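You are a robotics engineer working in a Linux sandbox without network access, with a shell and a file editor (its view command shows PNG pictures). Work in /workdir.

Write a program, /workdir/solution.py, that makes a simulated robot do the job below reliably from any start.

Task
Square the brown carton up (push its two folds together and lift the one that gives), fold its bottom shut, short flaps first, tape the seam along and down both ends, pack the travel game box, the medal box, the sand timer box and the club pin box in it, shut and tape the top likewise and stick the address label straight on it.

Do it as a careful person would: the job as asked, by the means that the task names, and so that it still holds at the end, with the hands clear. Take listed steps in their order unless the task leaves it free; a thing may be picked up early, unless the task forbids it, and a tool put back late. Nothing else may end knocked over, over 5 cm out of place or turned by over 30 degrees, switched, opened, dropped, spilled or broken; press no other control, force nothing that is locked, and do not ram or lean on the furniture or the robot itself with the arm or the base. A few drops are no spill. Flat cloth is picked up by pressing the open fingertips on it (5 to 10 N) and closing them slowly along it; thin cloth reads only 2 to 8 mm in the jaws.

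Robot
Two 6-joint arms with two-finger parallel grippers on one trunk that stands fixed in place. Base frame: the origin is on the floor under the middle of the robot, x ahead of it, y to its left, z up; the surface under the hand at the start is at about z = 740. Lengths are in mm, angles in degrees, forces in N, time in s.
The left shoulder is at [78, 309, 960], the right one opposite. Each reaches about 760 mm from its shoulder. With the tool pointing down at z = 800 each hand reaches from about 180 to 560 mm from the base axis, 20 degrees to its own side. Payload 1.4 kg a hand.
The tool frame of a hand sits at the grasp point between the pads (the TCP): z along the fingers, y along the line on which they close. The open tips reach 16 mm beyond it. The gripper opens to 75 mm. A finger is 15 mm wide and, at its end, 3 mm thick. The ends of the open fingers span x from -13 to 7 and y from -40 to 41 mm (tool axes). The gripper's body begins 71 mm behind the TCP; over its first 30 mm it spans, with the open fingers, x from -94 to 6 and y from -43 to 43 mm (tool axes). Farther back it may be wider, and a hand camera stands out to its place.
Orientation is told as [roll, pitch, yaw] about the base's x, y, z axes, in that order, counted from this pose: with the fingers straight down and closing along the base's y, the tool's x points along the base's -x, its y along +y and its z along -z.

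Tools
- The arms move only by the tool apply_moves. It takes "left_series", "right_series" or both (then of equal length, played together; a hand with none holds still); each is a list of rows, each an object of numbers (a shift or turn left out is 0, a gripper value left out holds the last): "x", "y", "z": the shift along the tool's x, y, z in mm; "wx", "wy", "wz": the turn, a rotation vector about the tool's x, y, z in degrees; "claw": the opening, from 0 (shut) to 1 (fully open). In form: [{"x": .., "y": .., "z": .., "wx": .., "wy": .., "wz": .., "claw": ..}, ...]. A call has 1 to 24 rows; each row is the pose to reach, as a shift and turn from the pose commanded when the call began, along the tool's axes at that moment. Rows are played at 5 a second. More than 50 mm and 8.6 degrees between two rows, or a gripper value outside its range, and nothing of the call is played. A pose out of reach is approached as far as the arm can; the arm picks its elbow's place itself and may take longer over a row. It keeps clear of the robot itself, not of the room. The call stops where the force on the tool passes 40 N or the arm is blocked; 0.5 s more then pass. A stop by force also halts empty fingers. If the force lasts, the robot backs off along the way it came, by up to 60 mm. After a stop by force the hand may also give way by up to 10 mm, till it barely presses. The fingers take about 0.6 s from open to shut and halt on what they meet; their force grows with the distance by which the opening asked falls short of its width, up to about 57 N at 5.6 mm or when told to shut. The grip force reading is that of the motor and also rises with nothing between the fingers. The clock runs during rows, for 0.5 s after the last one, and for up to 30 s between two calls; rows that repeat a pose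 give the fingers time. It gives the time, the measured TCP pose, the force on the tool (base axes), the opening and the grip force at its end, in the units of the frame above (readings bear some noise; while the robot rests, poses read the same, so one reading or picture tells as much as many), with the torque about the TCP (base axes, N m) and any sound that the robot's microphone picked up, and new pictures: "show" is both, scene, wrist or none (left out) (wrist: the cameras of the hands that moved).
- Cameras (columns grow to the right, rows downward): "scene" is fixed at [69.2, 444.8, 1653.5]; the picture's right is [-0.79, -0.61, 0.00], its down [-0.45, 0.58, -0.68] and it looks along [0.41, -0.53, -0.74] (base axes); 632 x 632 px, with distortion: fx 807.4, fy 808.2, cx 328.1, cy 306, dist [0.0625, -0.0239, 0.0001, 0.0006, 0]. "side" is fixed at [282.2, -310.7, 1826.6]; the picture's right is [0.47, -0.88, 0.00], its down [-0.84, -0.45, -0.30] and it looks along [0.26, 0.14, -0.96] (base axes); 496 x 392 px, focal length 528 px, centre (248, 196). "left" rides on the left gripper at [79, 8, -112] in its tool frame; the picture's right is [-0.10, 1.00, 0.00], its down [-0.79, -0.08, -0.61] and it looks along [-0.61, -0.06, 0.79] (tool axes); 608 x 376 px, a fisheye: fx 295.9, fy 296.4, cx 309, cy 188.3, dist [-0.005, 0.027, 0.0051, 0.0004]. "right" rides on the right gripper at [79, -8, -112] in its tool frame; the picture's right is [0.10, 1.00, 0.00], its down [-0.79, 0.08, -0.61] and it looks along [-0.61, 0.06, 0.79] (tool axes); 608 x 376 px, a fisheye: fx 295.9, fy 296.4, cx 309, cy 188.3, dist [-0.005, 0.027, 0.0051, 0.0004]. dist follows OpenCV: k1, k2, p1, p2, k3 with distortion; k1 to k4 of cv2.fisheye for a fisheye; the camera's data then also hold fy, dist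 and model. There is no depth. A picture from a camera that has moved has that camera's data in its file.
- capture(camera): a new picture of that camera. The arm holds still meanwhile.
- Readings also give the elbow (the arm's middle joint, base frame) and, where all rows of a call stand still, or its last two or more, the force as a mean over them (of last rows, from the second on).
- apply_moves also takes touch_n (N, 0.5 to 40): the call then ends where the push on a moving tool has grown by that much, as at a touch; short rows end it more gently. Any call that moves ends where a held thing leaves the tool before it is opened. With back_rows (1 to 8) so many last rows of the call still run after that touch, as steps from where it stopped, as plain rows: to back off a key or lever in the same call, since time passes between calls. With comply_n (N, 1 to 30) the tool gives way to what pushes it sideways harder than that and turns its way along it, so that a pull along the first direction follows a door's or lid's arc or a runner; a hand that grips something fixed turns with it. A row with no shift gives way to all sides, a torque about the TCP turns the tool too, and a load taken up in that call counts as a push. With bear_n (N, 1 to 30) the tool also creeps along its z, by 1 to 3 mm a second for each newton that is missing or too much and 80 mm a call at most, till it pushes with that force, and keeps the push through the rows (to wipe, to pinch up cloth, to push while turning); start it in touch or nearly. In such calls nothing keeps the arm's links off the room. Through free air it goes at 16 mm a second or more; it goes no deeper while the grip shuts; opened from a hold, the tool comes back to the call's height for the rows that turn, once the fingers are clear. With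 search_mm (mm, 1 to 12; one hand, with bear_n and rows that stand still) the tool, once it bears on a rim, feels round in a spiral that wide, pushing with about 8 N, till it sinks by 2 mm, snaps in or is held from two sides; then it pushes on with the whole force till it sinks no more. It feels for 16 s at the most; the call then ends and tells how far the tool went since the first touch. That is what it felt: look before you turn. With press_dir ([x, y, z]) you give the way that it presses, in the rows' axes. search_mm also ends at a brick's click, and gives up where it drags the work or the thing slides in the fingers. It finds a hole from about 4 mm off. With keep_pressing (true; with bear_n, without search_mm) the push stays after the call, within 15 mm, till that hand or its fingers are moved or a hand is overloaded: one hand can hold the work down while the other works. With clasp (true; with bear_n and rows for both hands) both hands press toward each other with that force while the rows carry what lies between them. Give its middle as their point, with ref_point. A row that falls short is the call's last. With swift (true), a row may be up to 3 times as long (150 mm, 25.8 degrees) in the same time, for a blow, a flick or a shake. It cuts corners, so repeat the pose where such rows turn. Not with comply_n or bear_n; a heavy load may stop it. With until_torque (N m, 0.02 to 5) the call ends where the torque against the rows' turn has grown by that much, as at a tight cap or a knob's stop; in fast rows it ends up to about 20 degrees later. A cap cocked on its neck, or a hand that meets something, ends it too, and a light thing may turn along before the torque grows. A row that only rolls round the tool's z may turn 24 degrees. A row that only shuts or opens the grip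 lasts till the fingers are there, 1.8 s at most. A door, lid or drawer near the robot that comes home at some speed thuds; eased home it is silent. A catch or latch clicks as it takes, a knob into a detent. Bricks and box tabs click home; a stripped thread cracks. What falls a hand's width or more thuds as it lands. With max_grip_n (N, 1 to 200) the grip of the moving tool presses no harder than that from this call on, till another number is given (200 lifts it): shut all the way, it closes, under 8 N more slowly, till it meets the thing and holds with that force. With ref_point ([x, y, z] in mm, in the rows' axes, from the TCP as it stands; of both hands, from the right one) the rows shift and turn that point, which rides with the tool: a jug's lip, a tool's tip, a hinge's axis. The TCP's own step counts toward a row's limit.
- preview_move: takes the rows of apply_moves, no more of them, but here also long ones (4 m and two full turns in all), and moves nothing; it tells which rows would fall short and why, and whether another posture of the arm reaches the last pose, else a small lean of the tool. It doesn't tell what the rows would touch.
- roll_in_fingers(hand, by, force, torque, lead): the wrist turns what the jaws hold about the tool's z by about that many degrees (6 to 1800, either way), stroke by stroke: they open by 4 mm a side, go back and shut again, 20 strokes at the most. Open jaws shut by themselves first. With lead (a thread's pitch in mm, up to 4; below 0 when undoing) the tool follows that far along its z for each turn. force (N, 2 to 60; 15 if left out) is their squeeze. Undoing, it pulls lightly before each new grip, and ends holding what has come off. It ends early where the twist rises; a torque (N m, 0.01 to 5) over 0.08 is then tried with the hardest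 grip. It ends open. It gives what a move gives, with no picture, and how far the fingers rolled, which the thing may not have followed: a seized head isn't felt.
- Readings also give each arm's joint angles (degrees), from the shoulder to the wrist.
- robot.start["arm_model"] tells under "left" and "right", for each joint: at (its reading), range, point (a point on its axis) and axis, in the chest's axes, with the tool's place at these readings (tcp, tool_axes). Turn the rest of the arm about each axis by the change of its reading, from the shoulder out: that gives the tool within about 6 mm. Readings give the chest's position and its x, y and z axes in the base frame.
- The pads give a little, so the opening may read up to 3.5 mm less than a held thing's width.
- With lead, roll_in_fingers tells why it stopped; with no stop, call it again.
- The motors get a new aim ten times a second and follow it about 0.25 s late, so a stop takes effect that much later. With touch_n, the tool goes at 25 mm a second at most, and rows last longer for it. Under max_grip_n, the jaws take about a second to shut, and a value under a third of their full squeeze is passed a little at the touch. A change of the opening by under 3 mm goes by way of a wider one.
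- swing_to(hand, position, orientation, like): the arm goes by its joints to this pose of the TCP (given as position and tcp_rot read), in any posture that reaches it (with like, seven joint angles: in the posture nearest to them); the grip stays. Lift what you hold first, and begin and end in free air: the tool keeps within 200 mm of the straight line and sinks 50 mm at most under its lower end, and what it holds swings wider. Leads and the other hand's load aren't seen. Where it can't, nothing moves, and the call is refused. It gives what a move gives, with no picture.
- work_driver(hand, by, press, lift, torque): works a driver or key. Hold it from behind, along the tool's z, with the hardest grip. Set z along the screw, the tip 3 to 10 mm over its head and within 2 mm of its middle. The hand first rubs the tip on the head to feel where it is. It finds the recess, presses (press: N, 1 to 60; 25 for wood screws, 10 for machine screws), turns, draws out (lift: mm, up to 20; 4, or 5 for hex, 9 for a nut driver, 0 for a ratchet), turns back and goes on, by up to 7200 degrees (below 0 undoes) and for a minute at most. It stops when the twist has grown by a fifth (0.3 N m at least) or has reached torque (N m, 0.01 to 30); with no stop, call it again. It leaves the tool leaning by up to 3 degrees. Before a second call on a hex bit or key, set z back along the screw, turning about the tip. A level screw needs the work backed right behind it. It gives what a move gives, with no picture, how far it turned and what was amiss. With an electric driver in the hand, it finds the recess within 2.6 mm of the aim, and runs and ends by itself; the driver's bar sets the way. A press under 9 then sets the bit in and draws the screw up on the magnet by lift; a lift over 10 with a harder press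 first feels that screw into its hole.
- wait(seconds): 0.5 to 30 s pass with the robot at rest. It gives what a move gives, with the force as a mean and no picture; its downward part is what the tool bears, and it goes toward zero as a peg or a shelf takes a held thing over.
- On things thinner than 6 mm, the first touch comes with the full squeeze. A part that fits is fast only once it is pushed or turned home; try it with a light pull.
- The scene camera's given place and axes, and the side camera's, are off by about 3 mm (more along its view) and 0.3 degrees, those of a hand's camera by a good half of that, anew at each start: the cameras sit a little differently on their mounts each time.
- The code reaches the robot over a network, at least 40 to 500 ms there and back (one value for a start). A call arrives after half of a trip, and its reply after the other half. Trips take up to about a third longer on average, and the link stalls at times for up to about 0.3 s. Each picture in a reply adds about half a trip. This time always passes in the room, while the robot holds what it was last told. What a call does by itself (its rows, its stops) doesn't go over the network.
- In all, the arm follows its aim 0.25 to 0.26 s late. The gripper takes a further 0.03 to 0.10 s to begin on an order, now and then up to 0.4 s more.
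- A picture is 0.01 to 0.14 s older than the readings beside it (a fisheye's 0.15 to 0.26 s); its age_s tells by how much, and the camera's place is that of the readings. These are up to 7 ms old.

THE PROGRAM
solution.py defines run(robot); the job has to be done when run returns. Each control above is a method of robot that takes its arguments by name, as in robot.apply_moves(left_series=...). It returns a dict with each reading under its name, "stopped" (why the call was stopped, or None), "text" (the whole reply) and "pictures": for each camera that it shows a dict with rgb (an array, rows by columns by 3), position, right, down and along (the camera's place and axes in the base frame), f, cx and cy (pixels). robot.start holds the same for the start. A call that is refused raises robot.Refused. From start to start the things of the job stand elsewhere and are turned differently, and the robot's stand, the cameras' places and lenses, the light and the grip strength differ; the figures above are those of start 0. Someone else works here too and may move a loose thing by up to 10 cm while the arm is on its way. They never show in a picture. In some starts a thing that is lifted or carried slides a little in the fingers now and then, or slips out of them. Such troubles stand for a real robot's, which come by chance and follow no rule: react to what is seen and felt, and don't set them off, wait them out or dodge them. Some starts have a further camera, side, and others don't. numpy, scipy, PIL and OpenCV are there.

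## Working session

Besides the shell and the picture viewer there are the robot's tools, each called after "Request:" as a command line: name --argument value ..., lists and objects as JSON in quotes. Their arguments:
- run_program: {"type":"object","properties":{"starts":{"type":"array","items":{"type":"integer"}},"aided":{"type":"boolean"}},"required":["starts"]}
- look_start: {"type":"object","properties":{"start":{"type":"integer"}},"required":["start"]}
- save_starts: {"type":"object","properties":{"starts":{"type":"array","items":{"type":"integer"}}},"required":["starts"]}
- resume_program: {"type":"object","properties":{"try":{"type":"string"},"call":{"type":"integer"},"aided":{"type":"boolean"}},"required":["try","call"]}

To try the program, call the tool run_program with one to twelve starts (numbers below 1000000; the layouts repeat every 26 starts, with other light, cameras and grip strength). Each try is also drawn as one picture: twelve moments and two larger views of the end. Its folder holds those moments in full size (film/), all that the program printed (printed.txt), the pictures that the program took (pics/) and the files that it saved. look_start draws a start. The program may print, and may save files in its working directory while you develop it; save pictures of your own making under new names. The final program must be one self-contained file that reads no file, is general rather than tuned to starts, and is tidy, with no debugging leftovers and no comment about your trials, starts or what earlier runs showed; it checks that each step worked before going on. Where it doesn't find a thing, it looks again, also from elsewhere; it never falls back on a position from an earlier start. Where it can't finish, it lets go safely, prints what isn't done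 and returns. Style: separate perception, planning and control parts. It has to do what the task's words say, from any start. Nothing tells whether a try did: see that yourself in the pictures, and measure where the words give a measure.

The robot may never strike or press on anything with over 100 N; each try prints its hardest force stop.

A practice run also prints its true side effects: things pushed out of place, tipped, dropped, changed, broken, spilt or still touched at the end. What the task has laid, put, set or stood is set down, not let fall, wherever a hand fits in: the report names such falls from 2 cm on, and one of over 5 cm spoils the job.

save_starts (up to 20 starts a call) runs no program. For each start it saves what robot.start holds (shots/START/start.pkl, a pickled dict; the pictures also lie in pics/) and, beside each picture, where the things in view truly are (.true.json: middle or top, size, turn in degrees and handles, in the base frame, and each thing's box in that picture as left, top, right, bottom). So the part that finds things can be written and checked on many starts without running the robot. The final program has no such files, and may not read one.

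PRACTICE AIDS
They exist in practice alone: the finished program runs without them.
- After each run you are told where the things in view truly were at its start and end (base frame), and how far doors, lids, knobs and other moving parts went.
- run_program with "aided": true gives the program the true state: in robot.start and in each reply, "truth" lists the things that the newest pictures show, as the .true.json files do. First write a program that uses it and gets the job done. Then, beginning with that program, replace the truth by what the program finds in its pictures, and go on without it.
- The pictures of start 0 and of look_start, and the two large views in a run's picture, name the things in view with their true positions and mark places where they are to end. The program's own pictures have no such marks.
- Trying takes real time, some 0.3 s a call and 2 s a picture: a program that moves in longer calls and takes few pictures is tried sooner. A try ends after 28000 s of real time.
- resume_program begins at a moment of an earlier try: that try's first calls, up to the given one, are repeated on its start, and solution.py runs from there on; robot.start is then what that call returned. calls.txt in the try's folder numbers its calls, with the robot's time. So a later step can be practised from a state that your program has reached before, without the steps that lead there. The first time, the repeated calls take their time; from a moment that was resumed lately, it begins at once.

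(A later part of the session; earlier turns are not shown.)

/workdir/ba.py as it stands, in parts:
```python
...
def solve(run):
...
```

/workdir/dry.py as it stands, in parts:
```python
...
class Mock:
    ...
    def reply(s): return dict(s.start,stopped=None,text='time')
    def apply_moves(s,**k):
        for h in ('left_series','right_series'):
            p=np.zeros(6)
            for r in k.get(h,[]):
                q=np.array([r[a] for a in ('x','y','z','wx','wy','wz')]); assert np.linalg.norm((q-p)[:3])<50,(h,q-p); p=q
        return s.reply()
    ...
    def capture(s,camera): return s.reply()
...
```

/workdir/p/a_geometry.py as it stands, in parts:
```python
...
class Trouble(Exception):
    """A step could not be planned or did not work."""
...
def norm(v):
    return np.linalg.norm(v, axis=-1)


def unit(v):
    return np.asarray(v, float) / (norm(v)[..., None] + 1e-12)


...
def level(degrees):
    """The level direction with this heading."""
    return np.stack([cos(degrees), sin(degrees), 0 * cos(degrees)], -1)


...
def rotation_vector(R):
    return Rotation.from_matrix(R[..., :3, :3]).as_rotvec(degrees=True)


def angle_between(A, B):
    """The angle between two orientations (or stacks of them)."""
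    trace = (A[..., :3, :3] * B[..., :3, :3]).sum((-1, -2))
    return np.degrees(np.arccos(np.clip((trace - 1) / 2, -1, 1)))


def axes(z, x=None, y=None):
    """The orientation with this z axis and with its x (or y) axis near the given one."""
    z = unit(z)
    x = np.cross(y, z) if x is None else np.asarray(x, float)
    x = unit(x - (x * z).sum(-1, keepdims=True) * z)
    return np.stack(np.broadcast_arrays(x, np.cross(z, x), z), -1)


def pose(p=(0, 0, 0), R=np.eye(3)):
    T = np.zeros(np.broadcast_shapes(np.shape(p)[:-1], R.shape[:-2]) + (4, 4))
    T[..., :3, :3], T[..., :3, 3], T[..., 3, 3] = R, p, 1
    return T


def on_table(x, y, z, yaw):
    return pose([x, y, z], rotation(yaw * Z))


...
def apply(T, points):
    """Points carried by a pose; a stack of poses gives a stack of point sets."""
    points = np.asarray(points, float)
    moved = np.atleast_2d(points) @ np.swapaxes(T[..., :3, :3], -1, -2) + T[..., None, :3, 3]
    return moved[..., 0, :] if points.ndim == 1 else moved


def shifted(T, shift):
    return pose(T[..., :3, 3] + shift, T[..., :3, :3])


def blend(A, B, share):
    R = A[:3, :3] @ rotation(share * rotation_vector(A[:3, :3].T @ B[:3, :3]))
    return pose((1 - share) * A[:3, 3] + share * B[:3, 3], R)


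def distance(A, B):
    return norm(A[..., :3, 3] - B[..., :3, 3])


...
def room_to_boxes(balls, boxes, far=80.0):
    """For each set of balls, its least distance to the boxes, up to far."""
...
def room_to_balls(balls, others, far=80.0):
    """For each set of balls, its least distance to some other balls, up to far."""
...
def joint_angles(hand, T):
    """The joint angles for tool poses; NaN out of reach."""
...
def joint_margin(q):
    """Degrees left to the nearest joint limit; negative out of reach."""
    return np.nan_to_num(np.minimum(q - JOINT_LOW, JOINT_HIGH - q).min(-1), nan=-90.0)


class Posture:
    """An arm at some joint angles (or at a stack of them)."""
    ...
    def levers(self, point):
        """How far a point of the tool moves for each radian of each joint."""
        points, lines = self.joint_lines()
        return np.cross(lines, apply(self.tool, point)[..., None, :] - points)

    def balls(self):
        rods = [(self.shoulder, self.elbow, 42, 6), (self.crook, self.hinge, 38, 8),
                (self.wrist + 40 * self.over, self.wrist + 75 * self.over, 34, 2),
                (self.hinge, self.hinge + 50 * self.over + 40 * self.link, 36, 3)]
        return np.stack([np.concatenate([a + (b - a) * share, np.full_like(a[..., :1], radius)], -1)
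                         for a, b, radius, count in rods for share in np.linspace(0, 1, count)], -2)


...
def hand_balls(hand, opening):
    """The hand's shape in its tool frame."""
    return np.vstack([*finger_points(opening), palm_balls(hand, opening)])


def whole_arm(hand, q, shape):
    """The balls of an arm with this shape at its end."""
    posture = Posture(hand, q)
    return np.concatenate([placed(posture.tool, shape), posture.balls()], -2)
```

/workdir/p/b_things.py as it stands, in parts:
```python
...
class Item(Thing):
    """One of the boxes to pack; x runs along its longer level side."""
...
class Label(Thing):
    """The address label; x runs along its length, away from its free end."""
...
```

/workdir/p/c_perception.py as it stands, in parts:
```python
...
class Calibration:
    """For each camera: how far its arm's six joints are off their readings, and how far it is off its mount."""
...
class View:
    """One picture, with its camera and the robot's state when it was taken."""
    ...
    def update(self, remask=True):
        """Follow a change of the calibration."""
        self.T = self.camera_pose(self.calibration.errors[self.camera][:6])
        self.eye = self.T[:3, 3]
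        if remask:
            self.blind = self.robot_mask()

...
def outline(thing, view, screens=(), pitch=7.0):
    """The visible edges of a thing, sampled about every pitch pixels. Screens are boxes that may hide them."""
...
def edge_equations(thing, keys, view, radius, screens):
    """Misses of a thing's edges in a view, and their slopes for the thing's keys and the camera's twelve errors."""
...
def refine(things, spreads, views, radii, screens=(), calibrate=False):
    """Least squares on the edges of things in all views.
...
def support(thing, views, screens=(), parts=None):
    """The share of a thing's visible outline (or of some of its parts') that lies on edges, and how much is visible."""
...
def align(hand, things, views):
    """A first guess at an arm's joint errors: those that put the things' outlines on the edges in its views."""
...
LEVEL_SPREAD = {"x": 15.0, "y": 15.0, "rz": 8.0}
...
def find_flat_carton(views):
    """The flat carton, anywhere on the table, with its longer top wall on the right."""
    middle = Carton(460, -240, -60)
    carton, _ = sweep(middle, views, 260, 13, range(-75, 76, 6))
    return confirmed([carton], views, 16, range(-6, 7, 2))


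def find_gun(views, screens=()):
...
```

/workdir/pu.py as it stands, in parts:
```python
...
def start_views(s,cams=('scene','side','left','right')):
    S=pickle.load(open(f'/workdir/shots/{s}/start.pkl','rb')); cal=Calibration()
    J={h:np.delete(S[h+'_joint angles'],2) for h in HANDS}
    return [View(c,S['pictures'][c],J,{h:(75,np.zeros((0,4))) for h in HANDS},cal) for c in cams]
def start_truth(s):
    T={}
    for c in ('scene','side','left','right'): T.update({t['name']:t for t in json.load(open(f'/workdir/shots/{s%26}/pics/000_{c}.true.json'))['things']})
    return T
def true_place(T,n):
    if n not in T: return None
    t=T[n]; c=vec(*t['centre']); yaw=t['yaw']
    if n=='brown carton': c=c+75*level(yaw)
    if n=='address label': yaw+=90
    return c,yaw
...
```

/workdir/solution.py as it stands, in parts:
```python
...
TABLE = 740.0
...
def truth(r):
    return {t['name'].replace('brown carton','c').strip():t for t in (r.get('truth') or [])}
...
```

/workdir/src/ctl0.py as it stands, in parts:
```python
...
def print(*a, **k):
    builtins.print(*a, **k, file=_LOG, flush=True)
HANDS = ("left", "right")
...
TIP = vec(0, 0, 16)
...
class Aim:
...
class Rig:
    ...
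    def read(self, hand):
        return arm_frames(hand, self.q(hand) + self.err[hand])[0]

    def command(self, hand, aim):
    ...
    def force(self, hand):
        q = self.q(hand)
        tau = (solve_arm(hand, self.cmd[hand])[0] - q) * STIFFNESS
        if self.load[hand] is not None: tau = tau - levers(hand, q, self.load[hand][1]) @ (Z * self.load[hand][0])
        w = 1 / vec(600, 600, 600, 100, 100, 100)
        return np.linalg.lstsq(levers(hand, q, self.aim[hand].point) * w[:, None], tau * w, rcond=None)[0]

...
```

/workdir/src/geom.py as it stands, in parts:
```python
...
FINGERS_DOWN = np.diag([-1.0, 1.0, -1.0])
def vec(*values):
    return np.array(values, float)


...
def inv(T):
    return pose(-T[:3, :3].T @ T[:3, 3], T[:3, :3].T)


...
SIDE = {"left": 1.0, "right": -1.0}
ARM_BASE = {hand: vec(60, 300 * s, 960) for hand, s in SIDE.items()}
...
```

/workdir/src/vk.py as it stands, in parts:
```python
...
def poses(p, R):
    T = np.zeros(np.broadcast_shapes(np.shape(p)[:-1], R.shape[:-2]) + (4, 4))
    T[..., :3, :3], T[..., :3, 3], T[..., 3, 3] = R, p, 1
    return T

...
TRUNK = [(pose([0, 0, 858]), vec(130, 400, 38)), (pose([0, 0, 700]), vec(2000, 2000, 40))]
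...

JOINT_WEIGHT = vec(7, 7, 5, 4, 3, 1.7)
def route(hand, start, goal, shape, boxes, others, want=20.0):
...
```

View /workdir/view/a.jpg

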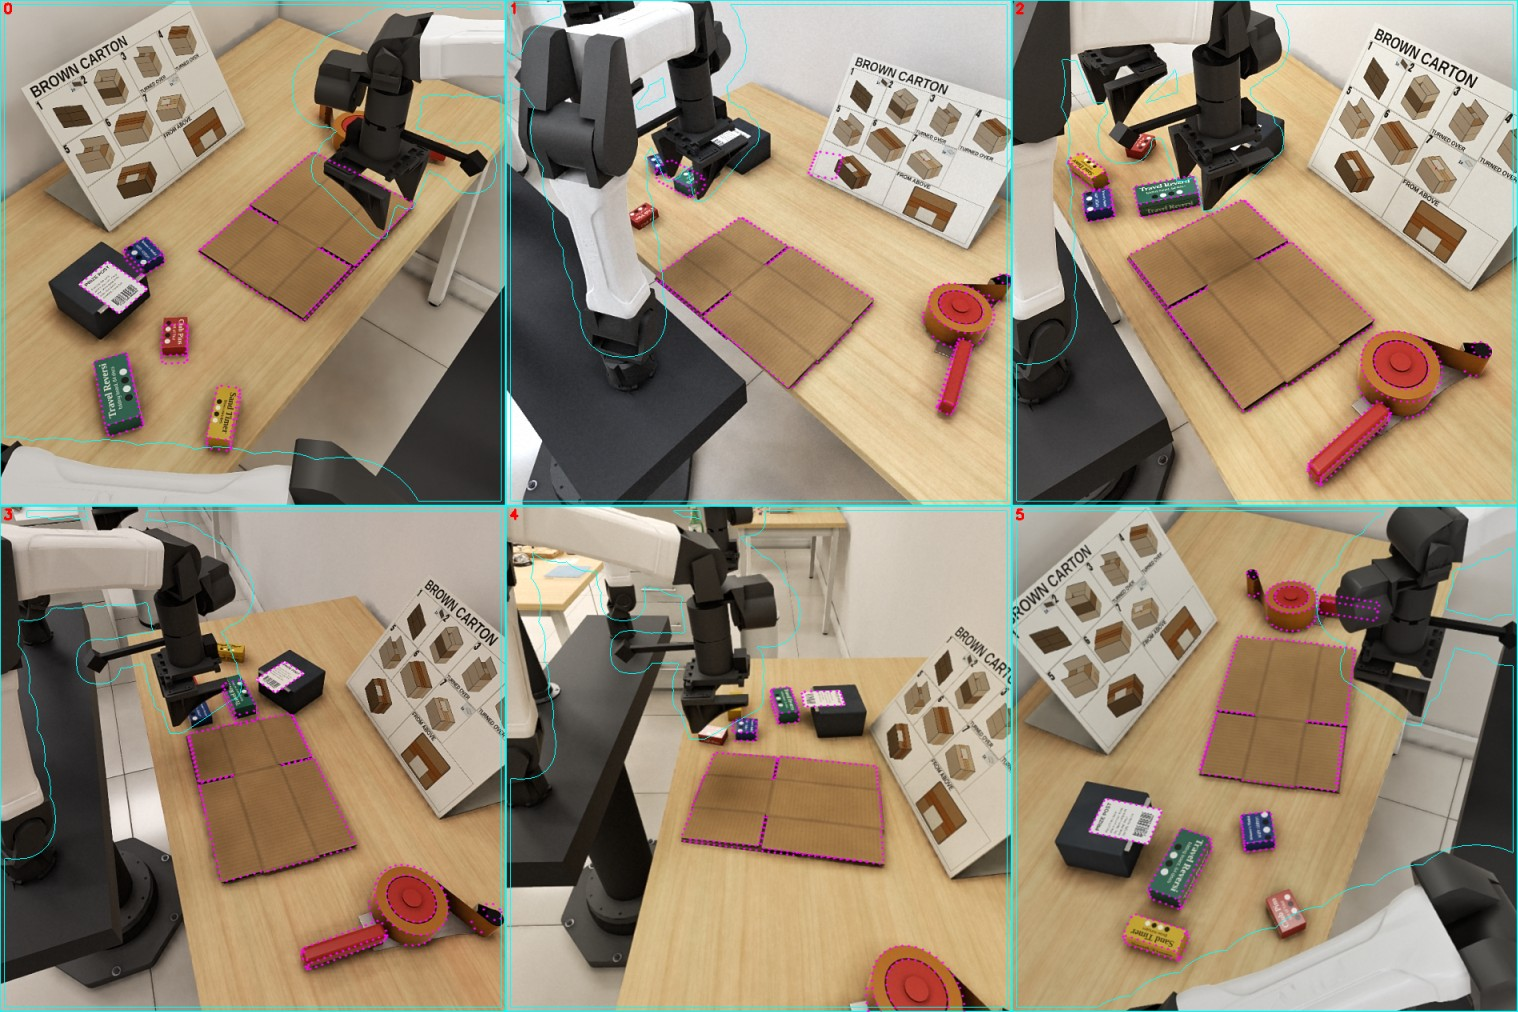

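```bash
cd /workdir && cat > p/d_planning.py <<'E'
# =============================================================================
# PLANNING: ways through free air
# =============================================================================
JOINT_WEIGHT = vec(7, 7, 5, 4, 3, 1.7)                          # about the mm that a degree of each joint moves


def route(hand, start, goal, shape, boxes, other_arm, wanted=22.0):
    """Joint angles from start to goal whose straight connections keep clear of the boxes and the other arm."""
    def room(q):
        balls = whole_arm(hand, q, shape)
        return np.minimum(room_to_boxes(balls, boxes), room_to_balls(balls, other_arm) - 8)

    def length(step):
        return norm(step * JOINT_WEIGHT)

    ends = np.array([start, goal])
    room_at_ends = room(ends)

    def free(a, b):
        q = np.linspace(a, b, int(length(b - a) / 20) + 2)
        needed = np.minimum(wanted, (room_at_ends - 1 + 0.1 * length(q[:, None] - ends)).min(1))
        return all(np.all(room(q[k::4]) >= needed[k::4]) for k in range(min(4, len(q))))

    def straightened(path):
        path = [q for a, b in zip(path, path[1:]) for q in np.linspace(a, b, 3, endpoint=False)] + [goal]
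        short, k = [start], 0
        while k < len(path) - 1:
            k = next((j for j in range(len(path) - 1, k + 1, -1) if free(path[k], path[j])), k + 1)
            short.append(path[k])
        return short

    if free(start, goal):
        return [start, goal]
    random = np.random.default_rng(0)
    trees = [[start]], [[goal]]
    for i in range(3000):
        mine, theirs = trees[i % 2], trees[1 - i % 2]
        q = mine[random.integers(len(mine))][-1] + random.normal(size=6) * random.choice([12, 30, 60, 110]) / JOINT_WEIGHT
        if joint_margin(q) < 3:
            continue
        stem, other = (min(tree, key=lambda branch: length(branch[-1] - q)) for tree in (mine, theirs))
        if free(stem[-1], q):
            mine.append(stem + [q])
            if free(q, other[-1]):
                return straightened(straightened((stem + [q] + other[::-1])[::1 if i % 2 == 0 else -1]))
    raise Trouble(f"the {hand} arm finds no free way")


E
cat > p/m_control.py <<'E'
# =============================================================================
# CONTROL
# =============================================================================
STIFFNESS = np.radians(vec(80, 80, 80, 10, 10, 10) * 1000)      # N mm for each degree that a joint gives
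FRICTION_LAG = vec(0.11, 0.36, 0.26, 0.28, 0.2, 0.18)           # degrees by which a joint stays behind
NOTHING = np.zeros((0, 4))

Load = namedtuple("Load", "balls weight centre", defaults=[NOTHING, 0.0, np.zeros(3)])     # in the tool frame


class Stopped(Trouble):
    """The robot ended a move early."""


class Arms:
    """Moves the soft arms. Aims are true poses; commands allow for joint errors, friction, load and wanted force."""

    def __init__(self, robot, calibration):
        self.robot, self.calibration = robot, calibration
        self.reading = robot.start
        self.sounds = ""
        self.load = {hand: Load() for hand in HANDS}
        self.command, self.aim, self.lead, self.bias = {}, {}, {}, {}
        for hand in HANDS:
            self.restart(hand)

    def restart(self, hand):
        """Take the measured pose as the commanded one, as the robot does after a stop."""
        roll_pitch_yaw = Rotation.from_euler("xyz", self.reading[hand + "_tcp_rot"], degrees=True)
        self.command[hand] = pose(self.reading[hand + "_position"], roll_pitch_yaw.as_matrix() @ FINGERS_DOWN)
        self.aim[hand] = Aim(self.tool(hand))
        self.lead[hand], self.bias[hand] = np.zeros(6), np.zeros(3)

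    def readings(self, hand):
        return np.delete(self.reading[hand + "_joint angles"], 2)

    def joints(self, hand):
        return self.readings(hand) + self.calibration.joints(hand)

    def tool(self, hand):
        return Posture(hand, self.joints(hand)).tool

    def opening(self, hand):
        return max(0.0, self.reading[hand + "_width"])

    def shape(self, hand, opening=None):
        return np.vstack([hand_balls(hand, self.opening(hand) if opening is None else opening), self.load[hand].balls])

    def balls(self, hand):
        return whole_arm(hand, self.joints(hand), self.shape(hand))

    def point(self, hand):
        """Where the working point of a hand is."""
        return apply(self.tool(hand), self.aim[hand].point)

    def miss(self, hand):
        """From the working point to where it should be."""
        return apply(self.aim[hand].T, self.aim[hand].point) - self.point(hand)

    def push(self, hand):
        """The force that a hand puts on the world at its working point, from how far its joints have given."""
        posture, load = Posture(hand, self.joints(hand)), self.load[hand]
        torque = (joint_angles(hand, self.command[hand]) - self.lead[hand] - self.readings(hand)) * STIFFNESS
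        torque = np.nan_to_num(torque) - posture.levers(load.centre)[:, 2] * load.weight
        trust = 1 / (FRICTION_LAG * STIFFNESS)
        return np.linalg.lstsq(posture.levers(self.aim[hand].point) * trust[:, None], torque * trust, rcond=None)[0]

    def commands(self, hand, aims):
        """The poses to command for a series of aims."""
        load = self.load[hand]
        q = joint_angles(hand, np.array([shifted(aim.T, self.bias[hand]) for aim in aims]))
        if np.any(joint_margin(q) < -4):
            raise Trouble(f"a pose is out of the {hand} arm's reach")
        before = joint_angles(hand, self.aim[hand].T)
        result = []
        for aim, angles in zip(aims, q):
            posture = Posture(hand, angles)
            torque = posture.levers(aim.point) @ aim.force + posture.levers(load.centre)[:, 2] * load.weight
            moved = np.nan_to_num(joint_angles(hand, aim.T) - before)
            self.lead[hand] = np.clip(self.lead[hand] + 0.7 * moved, -FRICTION_LAG, FRICTION_LAG)
            before = before + moved
            result.append(angles - self.calibration.joints(hand) + torque / STIFFNESS + self.lead[hand])
        return list(Posture(hand, np.clip(result, JOINT_LOW + 1, JOINT_HIGH - 1)).tool)

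    def play(self, paths, openings=None, **options):
        """Play one series of aims for each hand, together, one aim a row."""
        count = max(len(path) for path in paths.values())
        wanted = {hand: [self.command[hand]] + self.commands(hand, path + path[-1:] * (count - len(path)))
                  for hand, path in paths.items()}
        rows = {hand: [] for hand in paths}
        for i in range(count):
            parts = max(math.ceil(max(distance(*w[i:i + 2]) / 49, angle_between(*w[i:i + 2]) / 8.4, 1)) for w in wanted.values())
            for hand, w in wanted.items():
                rows[hand] += [blend(w[i], w[i + 1], (k + 1) / parts) for k in range(parts)]
        for first in range(0, len(next(iter(rows.values()))), 24):
            self.send({hand: series[first:first + 24] for hand, series in rows.items()}, openings or {}, options)
        self.aim.update({hand: path[-1] for hand, path in paths.items()})

    def send(self, poses, openings, options):
        arguments = {}
        for hand, series in poses.items():
            steps = inv(self.command[hand]) @ np.array(series)
            claw = {"claw": float(np.clip(openings[hand] / FULL_OPENING, 0, 1))} if hand in openings else {}
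            arguments[hand + "_series"] = [dict(zip(("x", "y", "z", "wx", "wy", "wz"), row), **claw)
                                           for row in np.hstack([steps[:, :3, 3], rotation_vector(steps)]).tolist()]
        try:
            self.take(self.robot.apply_moves(**arguments, **options))
        except self.robot.Refused as refusal:
            raise Trouble(f"a move was refused: {refusal}") from refusal
        self.command.update({hand: series[-1] for hand, series in poses.items()})
        if self.reading["stopped"] or "out of reach" in self.reading["text"]:
            for hand in HANDS if self.reading["stopped"] else poses:
                self.restart(hand)
            raise Stopped(self.reading["stopped"] or "a row was out of reach")

    def take(self, reply):
        self.reading = reply
        self.sounds += " ".join(line for line in reply["text"].splitlines() if "heard" in line)

    def move(self, goals, step=40.0, spin=7.5, rest=0, openings=None, **options):
        """Move hands in straight lines through their aims, by at most step mm and spin degrees a row."""
        goals = {hand: aims if isinstance(aims, list) else [aims] for hand, aims in goals.items()}
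        paths = {hand: [self.aim[hand]] for hand in goals}
        for k in range(max(len(aims) for aims in goals.values())):
            legs = {hand: (paths[hand][-1], aims[min(k, len(aims) - 1)]) for hand, aims in goals.items()}
            count = max(math.ceil(max(distance(a.T, b.T) / step, angle_between(a.T, b.T) / spin,
                                      norm(a.force - b.force) * 3 / step, 1)) for a, b in legs.values())
            for hand, (a, b) in legs.items():
                paths[hand] += [a.toward(b, (i + 1) / count) for i in range(count)]
        self.play({hand: path[1:] + path[-1:] * rest for hand, path in paths.items()}, openings, **options)

    def servo(self, goals, step=8.0, gain=0.7, firm=True, **options):
        """Move, then add part of each hand's miss to its later commands; unless firm, not along its force."""
        self.move(goals, step, **options)
        misses = {hand: self.miss(hand) for hand in goals}
        for hand, miss in misses.items():
            along = 0 * X if firm else unit(self.aim[hand].force)
            self.bias[hand] = np.clip(self.bias[hand] + gain * (miss - along * (miss @ along)), -25, 25)
        return misses

    def settle(self, goals, step=20.0, within=1.5, **options):
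        """Move in free air until the hands are truly at their aims."""
        for _ in range(4):
            if max(norm(miss) for miss in self.servo(goals, step, **options).values()) < within:
                return
            goals = {hand: self.aim[hand] for hand in goals}

    def travel(self, hand, aim, boxes, opening=None):
        """Take a hand to an aim by any free way. The fingers go to the opening at the start."""
        goal = joint_angles(hand, aim.T)
        if joint_margin(goal) < 0:
            raise Trouble(f"a place is out of the {hand} arm's reach")
        shape = self.shape(hand) if opening is None else np.vstack([self.shape(hand), hand_balls(hand, opening)])
        corners = route(hand, self.joints(hand), goal, shape, boxes, self.balls(OTHER[hand]))
        path = []
        for a, b in zip(corners, corners[1:]):
            T = Posture(hand, np.linspace(a, b, 21)).tool
            count = math.ceil(20 * max((distance(T[:-1], T[1:]) / 44).max(), (angle_between(T[:-1], T[1:]) / 7.6).max(), 0.05))
            path += [Aim(T, point=aim.point) for T in Posture(hand, np.linspace(a, b, count + 1)[1:]).tool]
        self.bias[hand] = np.zeros(3)
        self.play({hand: path + path[-1:]}, None if opening is None else {hand: opening})

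    def grip(self, hand, opening, force=200):
        self.play({hand: [self.aim[hand]] * 3}, {hand: opening}, max_grip_n=force)

    def wait(self, seconds):
        for part in np.diff(np.append(np.arange(0, seconds, 30), seconds)):
            self.take(self.robot.wait(seconds=float(part)))

    def look(self, *cameras):
        """New views from those of the cameras that are there."""
        joints = {hand: self.readings(hand) for hand in HANDS}
        shapes = {hand: (self.opening(hand), self.load[hand].balls) for hand in HANDS}
        return [View(camera, self.robot.capture(camera=camera)["pictures"][camera], joints, shapes, self.calibration)
                for camera in cameras if camera in self.robot.start["pictures"]]


E
python3 - <<'E'
s=open('/workdir/p/d_planning.py').read()
s=s.replace('''JOINT_WEIGHT = vec(7, 7, 5, 4, 3, 1.7)  ''','''class Aim(namedtuple("Aim", "T force point", defaults=[np.zeros(3), TIP])):
    """A true pose of the tool, and the force that it is to put on the world at a point of its own."""

    def toward(self, other, share):
        return Aim(blend(self.T, other.T, share), self.force + share * (other.force - self.force),
                   self.point + share * (other.point - self.point))

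    def pressing(self, force):
        return self._replace(force=np.asarray(force, float))

    def off(self, shift):
        """This aim shifted, with no force."""
        return Aim(shifted(self.T, shift), point=self.point)


JOINT_WEIGHT = vec(7, 7, 5, 4, 3, 1.7)  ''',1)
open('/workdir/p/d_planning.py','w').write(s)
E
cat > /tmp/t.py <<'E'
exec(open('/workdir/pu.py').read())
rng=np.random.default_rng(1)
HOME={h:pose([235,300*SIDE[h]-35*SIDE[h],985],axes(mix(-Z,level(-35*SIDE[h] if h=='left' else 12),22),x=-level(-35 if h=='left' else 12))) for h in HANDS}
HQ={h:joint_angles(h,HOME[h]) for h in HANDS}; print(HQ)
scenes=[]
for s in (0,4,19,22,7):
    V=start_views(s,('scene','side')); g=find_gun(V); c=find_flat_carton(V); T=start_truth(s)
    its=[Item(n,on_table(*T[n]['centre'],T[n]['yaw'])) for n in Item.SIZES]; p=true_place(T,'address label')
    scenes.append((V[0],[c,g,Label(on_table(*p[0],p[1]))]+its))
base={v.camera:v for v in start_views(0,HANDS)}
def info(v,things):
    Js=[];cnt=[]
    for i,t in enumerate(things):
        m,a,b=edge_equations(t,['x','y','rz'],v,2,[]); J=np.zeros((len(m),21+12+6)); J[:,3*i:3*i+3]=a; J[:,21:33]=b; J[:,33:]=b[:,6:]; Js.append(J); cnt.append(len(m)/max(1,len(outline(t,v).points)))
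    J=np.vstack(Js); H=J.T@J*0.05; H[33:,33:]+=np.diag(np.repeat((1.0,0.2),3)**-2.)
    return H[:33,:33]-H[:33,33:]@np.linalg.solve(H[33:,33:],H[33:,:33]),np.array(cnt)
out={}
for h in HANDS:
    work=[pose(p,axes(mix(-Z,unit((vec(*p)-ARM_BASE[h])*[1,1,0]),t),x=level(r))) for p in ([420,-60,750],[440,-170,950],[450,100*SIDE[h]-100,770],[470,-280+200*(h=='left'),850]) for t in (10,45,70) for r in (90,130,180,230,270)]
    wq=joint_angles(h,np.array(work)); wq=wq[joint_margin(wq)>3]; L=np.radians(Posture(h,wq).levers(TIP)); M=np.einsum('nik,njk->ij',L,L)/len(L)
    cands=[HQ[h]]
    while len(cands)<260:
        q=rng.uniform(JOINT_LOW+10,JOINT_HIGH-10,(4000,6)); P=Posture(h,q); B=whole_arm(h,q,hand_balls(h,0)); t=P.tool[:,:3,3]
        cam=P.tool@base[h].mount; look=cam[:,:3,2]*0.95-cam[:,:3,1]*0.3; hit=cam[:,:3,3]+look*((740-cam[:,2,3])/look[:,2])[:,None]
        ok=((B[...,2]-B[...,3]).min(1)>890)&((B[...,0]+B[...,3]).max(1)<600)&(t[:,0]>200)&(look[:,2]<-.55)&(np.abs(hit[:,0]-460)<130)&(hit[:,1]>(-350 if h=='left' else -560))&(hit[:,1]<(220 if h=='left' else 0))&(np.abs(q[:,5])<85)&(np.abs(q[:,4]-90)<55)
        if ok.any():
            ok[ok]=(room_to_balls(B[ok],whole_arm(OTHER[h],HQ[OTHER[h]],hand_balls(OTHER[h],0)))>50)&(room_to_boxes(B[ok],[TRUNK])>40)
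            cands+=list(q[ok])
    I=[];C=[]
    for q in cands:
        v=base[h]; v.joints={h:q,OTHER[h]:HQ[OTHER[h]]}; v.shapes={k:(0,NOTHING) for k in HANDS}; v.update()
        r=[info(v,th) for _,th in scenes]; I.append([a for a,b in r]); C.append([b for a,b in r])
    I=np.array(I);C=np.array(C)
    H0=np.diag(np.concatenate([np.tile([5,5,1],7),Calibration.HAND_SPREAD])**-2.)
    def cost(idx):
        S=np.linalg.inv(H0+I[idx].sum(0)); e=np.sqrt(np.mean([np.trace(M@s[21:27,21:27]) for s in S]))
        cov=C[idx].sum(0)[:,[0,2,3,4,5,6] if h=='left' else [0,1]]
        return e+1.0*np.maximum(0,2.5-cov).mean()+0.0004*sum(norm((cands[i]-HQ[h])*JOINT_WEIGHT) for i in idx),e,cov.min(0)
    idx=[0,1,2,3,4]
    for _ in range(3):
        for k in range(1,5): idx[k]=min(range(len(cands)),key=lambda i:cost(idx[:k]+[i]+idx[k+1:])[0])
    rest=min(itertools.permutations(idx[1:]),key=lambda p:sum(norm((cands[a]-cands[b])*JOINT_WEIGHT) for a,b in zip((0,)+p,p+(0,))))
    print(h,cost(idx)); 
    for i in (0,)+rest: print(cands[i].round().astype(int).tolist(),Posture(h,cands[i]).tool[:3,3])
E
time python3 /tmp/t.py
```

```text
Still running in the background as job /tmp/bash_jobs.1000/5b8779e2da46 (pid 5993).
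```

```bash
cat /tmp/bash_jobs.1000/5b8779e2da46/stdout /tmp/bash_jobs.1000/5b8779e2da46/stderr; ls /tmp/bash_jobs.1000/5b8779e2da46; ps aux | grep t.py | head -3
```

```text
pid
stderr
stdout
waiter
agent     6027  0.0  0.0   4320  2652 ?        S    00:05   0:00 grep t.py
```

```bash
kill -- -$(cat /tmp/bash_jobs.1000/5b8779e2da46/pid); cd /workdir && sed -i 's/rods = \[(self.shoulder, self.elbow, 42, 6)/rods = [(self.shoulder + 10 * Z, self.elbow, 42, 6)/' p/a_geometry.py && sed -i 's/room_to_boxes(B\[ok\],\[TRUNK\])>40/room_to_boxes(B[ok],[TRUNK])>25/; s/while len(cands)<260:/for _ in range(150):\n        if len(cands)>160: break/' /tmp/t.py && time timeout 200 python3 -u /tmp/t.py
```

```text
{'left': array([  8.2, -30.8, 125.8,  65.2,  80.3, -25.1]), 'right': array([ 11.2, -32. , 126.5,  63.4,  89.7,  -0.7])}
left (np.float64(3.6643540375510435), np.float64(2.900629932661751), array([3.2, 2.3, 2.8, 2.4, 2. , 2.3]))
[8, -31, 126, 65, 80, -25] [235. 265. 985.]
[-24, -39, 147, 69, 35, 62] [ 208.7  192.4 1007.1]
[34, 51, 57, 43, 50, 74] [ 435.8 -125.3  951.4]
[42, -2, 134, 10, 113, -39] [374.5 143.8 914.8]
[45, -36, 145, 41, 103, 64] [214.4 142.3 928.4]
right (np.float64(3.1707305761148867), np.float64(2.603580847156573), array([3.6, 3.2]))
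[11, -32, 127, 63, 90, -1] [ 235. -265.  985.]
[-4, -40, 146, 49, 63, 1] [ 224.2 -234.5  936.7]
[-1, -26, 130, 54, 57, 47] [ 264.6 -186.6 1001.7]
[-1, 33, 79, 55, 108, -1] [ 479.4 -357.4  907.6]
[80, -16, 141, 54, 142, -83] [ 245.6 -153.2  976.5]
real	0m39.583s
user	0m53.025s
sys	0m0.869s
```

```bash
cd /workdir && df -h . | tail -1 && cat >> p/c_perception.py <<'E'
def calibrate(views):
    """Fit the arms' and cameras' errors to views of the flat carton from many sides; give the carton."""
    fixed = [view for view in views if view.camera not in HANDS]
    carton = find_flat_carton(fixed) or find_flat_carton(views)
    if carton is None:
        return None
    for hand in HANDS:
        align(hand, [carton], views)
    for radii in ((12, 9, 7), (7, 5, 4, 3)):
        for view in views:
            view.update()
        carton, = refine([carton], [LEVEL_SPREAD], views, radii, calibrate=True)
    agreed = all(support(carton, [view for view in views if view.camera == hand])[0] > 0.6 for hand in HANDS)
    return carton if agreed else None


E
cat > p/x_job.py <<'E'
# =============================================================================
# THE JOB
# =============================================================================
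# Joint angles from which the hands' cameras see the table from many sides. The first of each is its rest.
SURVEY = {
    "left": np.array([[8, -31, 126, 65, 80, -25], [-24, -39, 147, 69, 35, 62], [34, 51, 57, 43, 50, 74],
                      [42, -2, 134, 10, 113, -39], [45, -36, 145, 41, 103, 64]], float),
    "right": np.array([[11, -32, 127, 63, 90, -1], [-4, -40, 146, 49, 63, 1], [-1, -26, 130, 54, 57, 47],
                       [-1, 33, 79, 55, 108, -1], [80, -16, 141, 54, 142, -83]], float)}
UNSEEN = [TRUNK, Box(pose([0, 0, TABLE]), vec(2000, 2000, 100)), Box(pose([1150, 0, TABLE]), vec(500, 2000, 300))]


class Job:
    def __init__(self, robot):
        self.calibration = Calibration()
        self.arms = Arms(robot, self.calibration)

    def survey(self):
        def visit(hand, q):
            self.arms.travel(hand, Aim(Posture(hand, q).tool), UNSEEN, opening=0)

        for hand in HANDS:
            visit(hand, SURVEY[hand][0])
        views = self.arms.look("scene", "side", *HANDS)
        for hand in HANDS:
            for q in SURVEY[hand][1:]:
                visit(hand, q)
                views += self.arms.look(hand)
            visit(hand, SURVEY[hand][0])

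    def steps(self):
        return [("survey", self.survey)]
E
cat > p/z_dev.py <<'E'


# ---- DEV ----
import builtins, pickle, glob, os, time, traceback
np.set_printoptions(precision=1, suppress=True, linewidth=200)
_LOG = open("log.txt", "a")
def log(*a): builtins.print(f"[{Spy.n}]", *a, file=_LOG, flush=True)
class Spy:
    n = 0; truth = {}; fresh = []; now = 0
    def __init__(self, robot): self.robot, self.start, self.Refused = robot, robot.start, robot.Refused
    def __getattr__(self, name):
        def call(**k):
            r = getattr(self.robot, name)(**k); Spy.n += 1; Spy.now = r.get("time", Spy.now)
            for t in r.get("truth") or []: Spy.truth[t["name"]] = t; Spy.fresh.append(t["name"])
            extra = [l for l in r["text"].split("\n") if l and not l.startswith(("stops so", "time", "left_", "right_", "chest", "left joints", "right joints", "taken"))]
            if extra and name != "capture": log("TEXT", extra)
            return r
        return call
_look = Arms.look
def _spy_look(self, *cameras):
    Spy.truth = {}
    n = Spy.n; views = _look(self, *cameras)
    with open("views.pkl", "ab") as f:
        for i, v in enumerate(views):
            pickle.dump(dict(n=n + i + 1, first=n + 1, camera=v.camera, joints=v.joints, shapes=v.shapes, errors=dict(self.calibration.errors), truth=dict(Spy.truth)), f)
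    return views
Arms.look = _spy_look
_travel = Arms.travel
def _spy_travel(self, hand, *a, **k):
    _travel(self, hand, *a, **k)
    if VERBOSE > 1 or norm(self.miss(hand)) > 7: log("travel", hand, "miss", self.miss(hand), f"{angle_between(self.aim[hand].T, self.tool(hand)):.1f}")
Arms.travel = _spy_travel
def _pack(o):
    if isinstance(o, (Thing, Calibration)): return ("@obj", type(o).__name__, _pack(o.__dict__))
    if isinstance(o, tuple) and hasattr(o, "_fields"): return ("@nt", type(o).__name__, _pack(list(o)))
    if isinstance(o, dict): return {k: _pack(v) for k, v in o.items() if k != "pictures"}
    if isinstance(o, (list, tuple)): return type(o)(_pack(v) for v in o)
    return o
def _unpack(o):
    if isinstance(o, tuple) and o and isinstance(o[0], str) and o[0] == "@obj":
        t = object.__new__(globals()[o[1]]); t.__dict__.update(_unpack(o[2])); return t
    if isinstance(o, tuple) and o and isinstance(o[0], str) and o[0] == "@nt": return globals()[o[1]](*_unpack(o[2]))
    if isinstance(o, dict): return {k: _unpack(v) for k, v in o.items()}
    if isinstance(o, (list, tuple)): return type(o)(_unpack(v) for v in o)
    return o
def run(robot):
    spy = Spy(robot); job = Job(spy); first = 0; saved = {}
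    if RESUME:
        saved = pickle.load(open(glob.glob(f"/workdir/runs/{RESUME[0]}*")[0] + "/steps.pkl", "rb"))
        saved = {k: v for k, v in saved.items() if k <= RESUME[1]}
        first, state, arms = _unpack(saved[RESUME[1]]); Spy.n = RESUME[1]
        job.__dict__.update(state); job.arms.__dict__.update(arms); job.arms.calibration = job.calibration
    for i, (name, step) in list(enumerate(job.steps()))[first:STOP]:
        t0 = time.process_time(); log("==", i, name, f"t={Spy.now:.0f}")
        try: job.attempt(step) if hasattr(job, "attempt") else step()
        except Exception:
            log("FAILED", traceback.format_exc()[-900:]); builtins.print("FAILED", name); return
        saved[Spy.n] = _pack((i + 1, {k: v for k, v in job.__dict__.items() if k != "arms"}, {k: v for k, v in job.arms.__dict__.items() if k not in ("robot", "calibration")}))
        pickle.dump(saved, open("steps.pkl", "wb")); log(f"   done, cpu {time.process_time() - t0:.0f}")
    builtins.print("all done", Spy.n, Spy.now)
E
cat > b.sh <<'E'
#!/bin/bash
# b.sh [resume-run call] ; env STOP, V
cd /workdir
{ cat p/[a-y]_*.py | sed 's/^\( *\)#D /\1/'; echo "RESUME = $( [ -n "$1" ] && echo "('$1', $2)" || echo None )"; echo "STOP = ${STOP:-None}"; echo "VERBOSE = ${V:-1}"; cat p/z_dev.py; } > solution.py
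python3 -c "import ast;ast.parse(open('/workdir/solution.py').read())" && echo built
E
chmod +x b.sh; V=2 ./b.sh
```

```text
/dev/vda        252G  2.2G   80G   3% /
built
```

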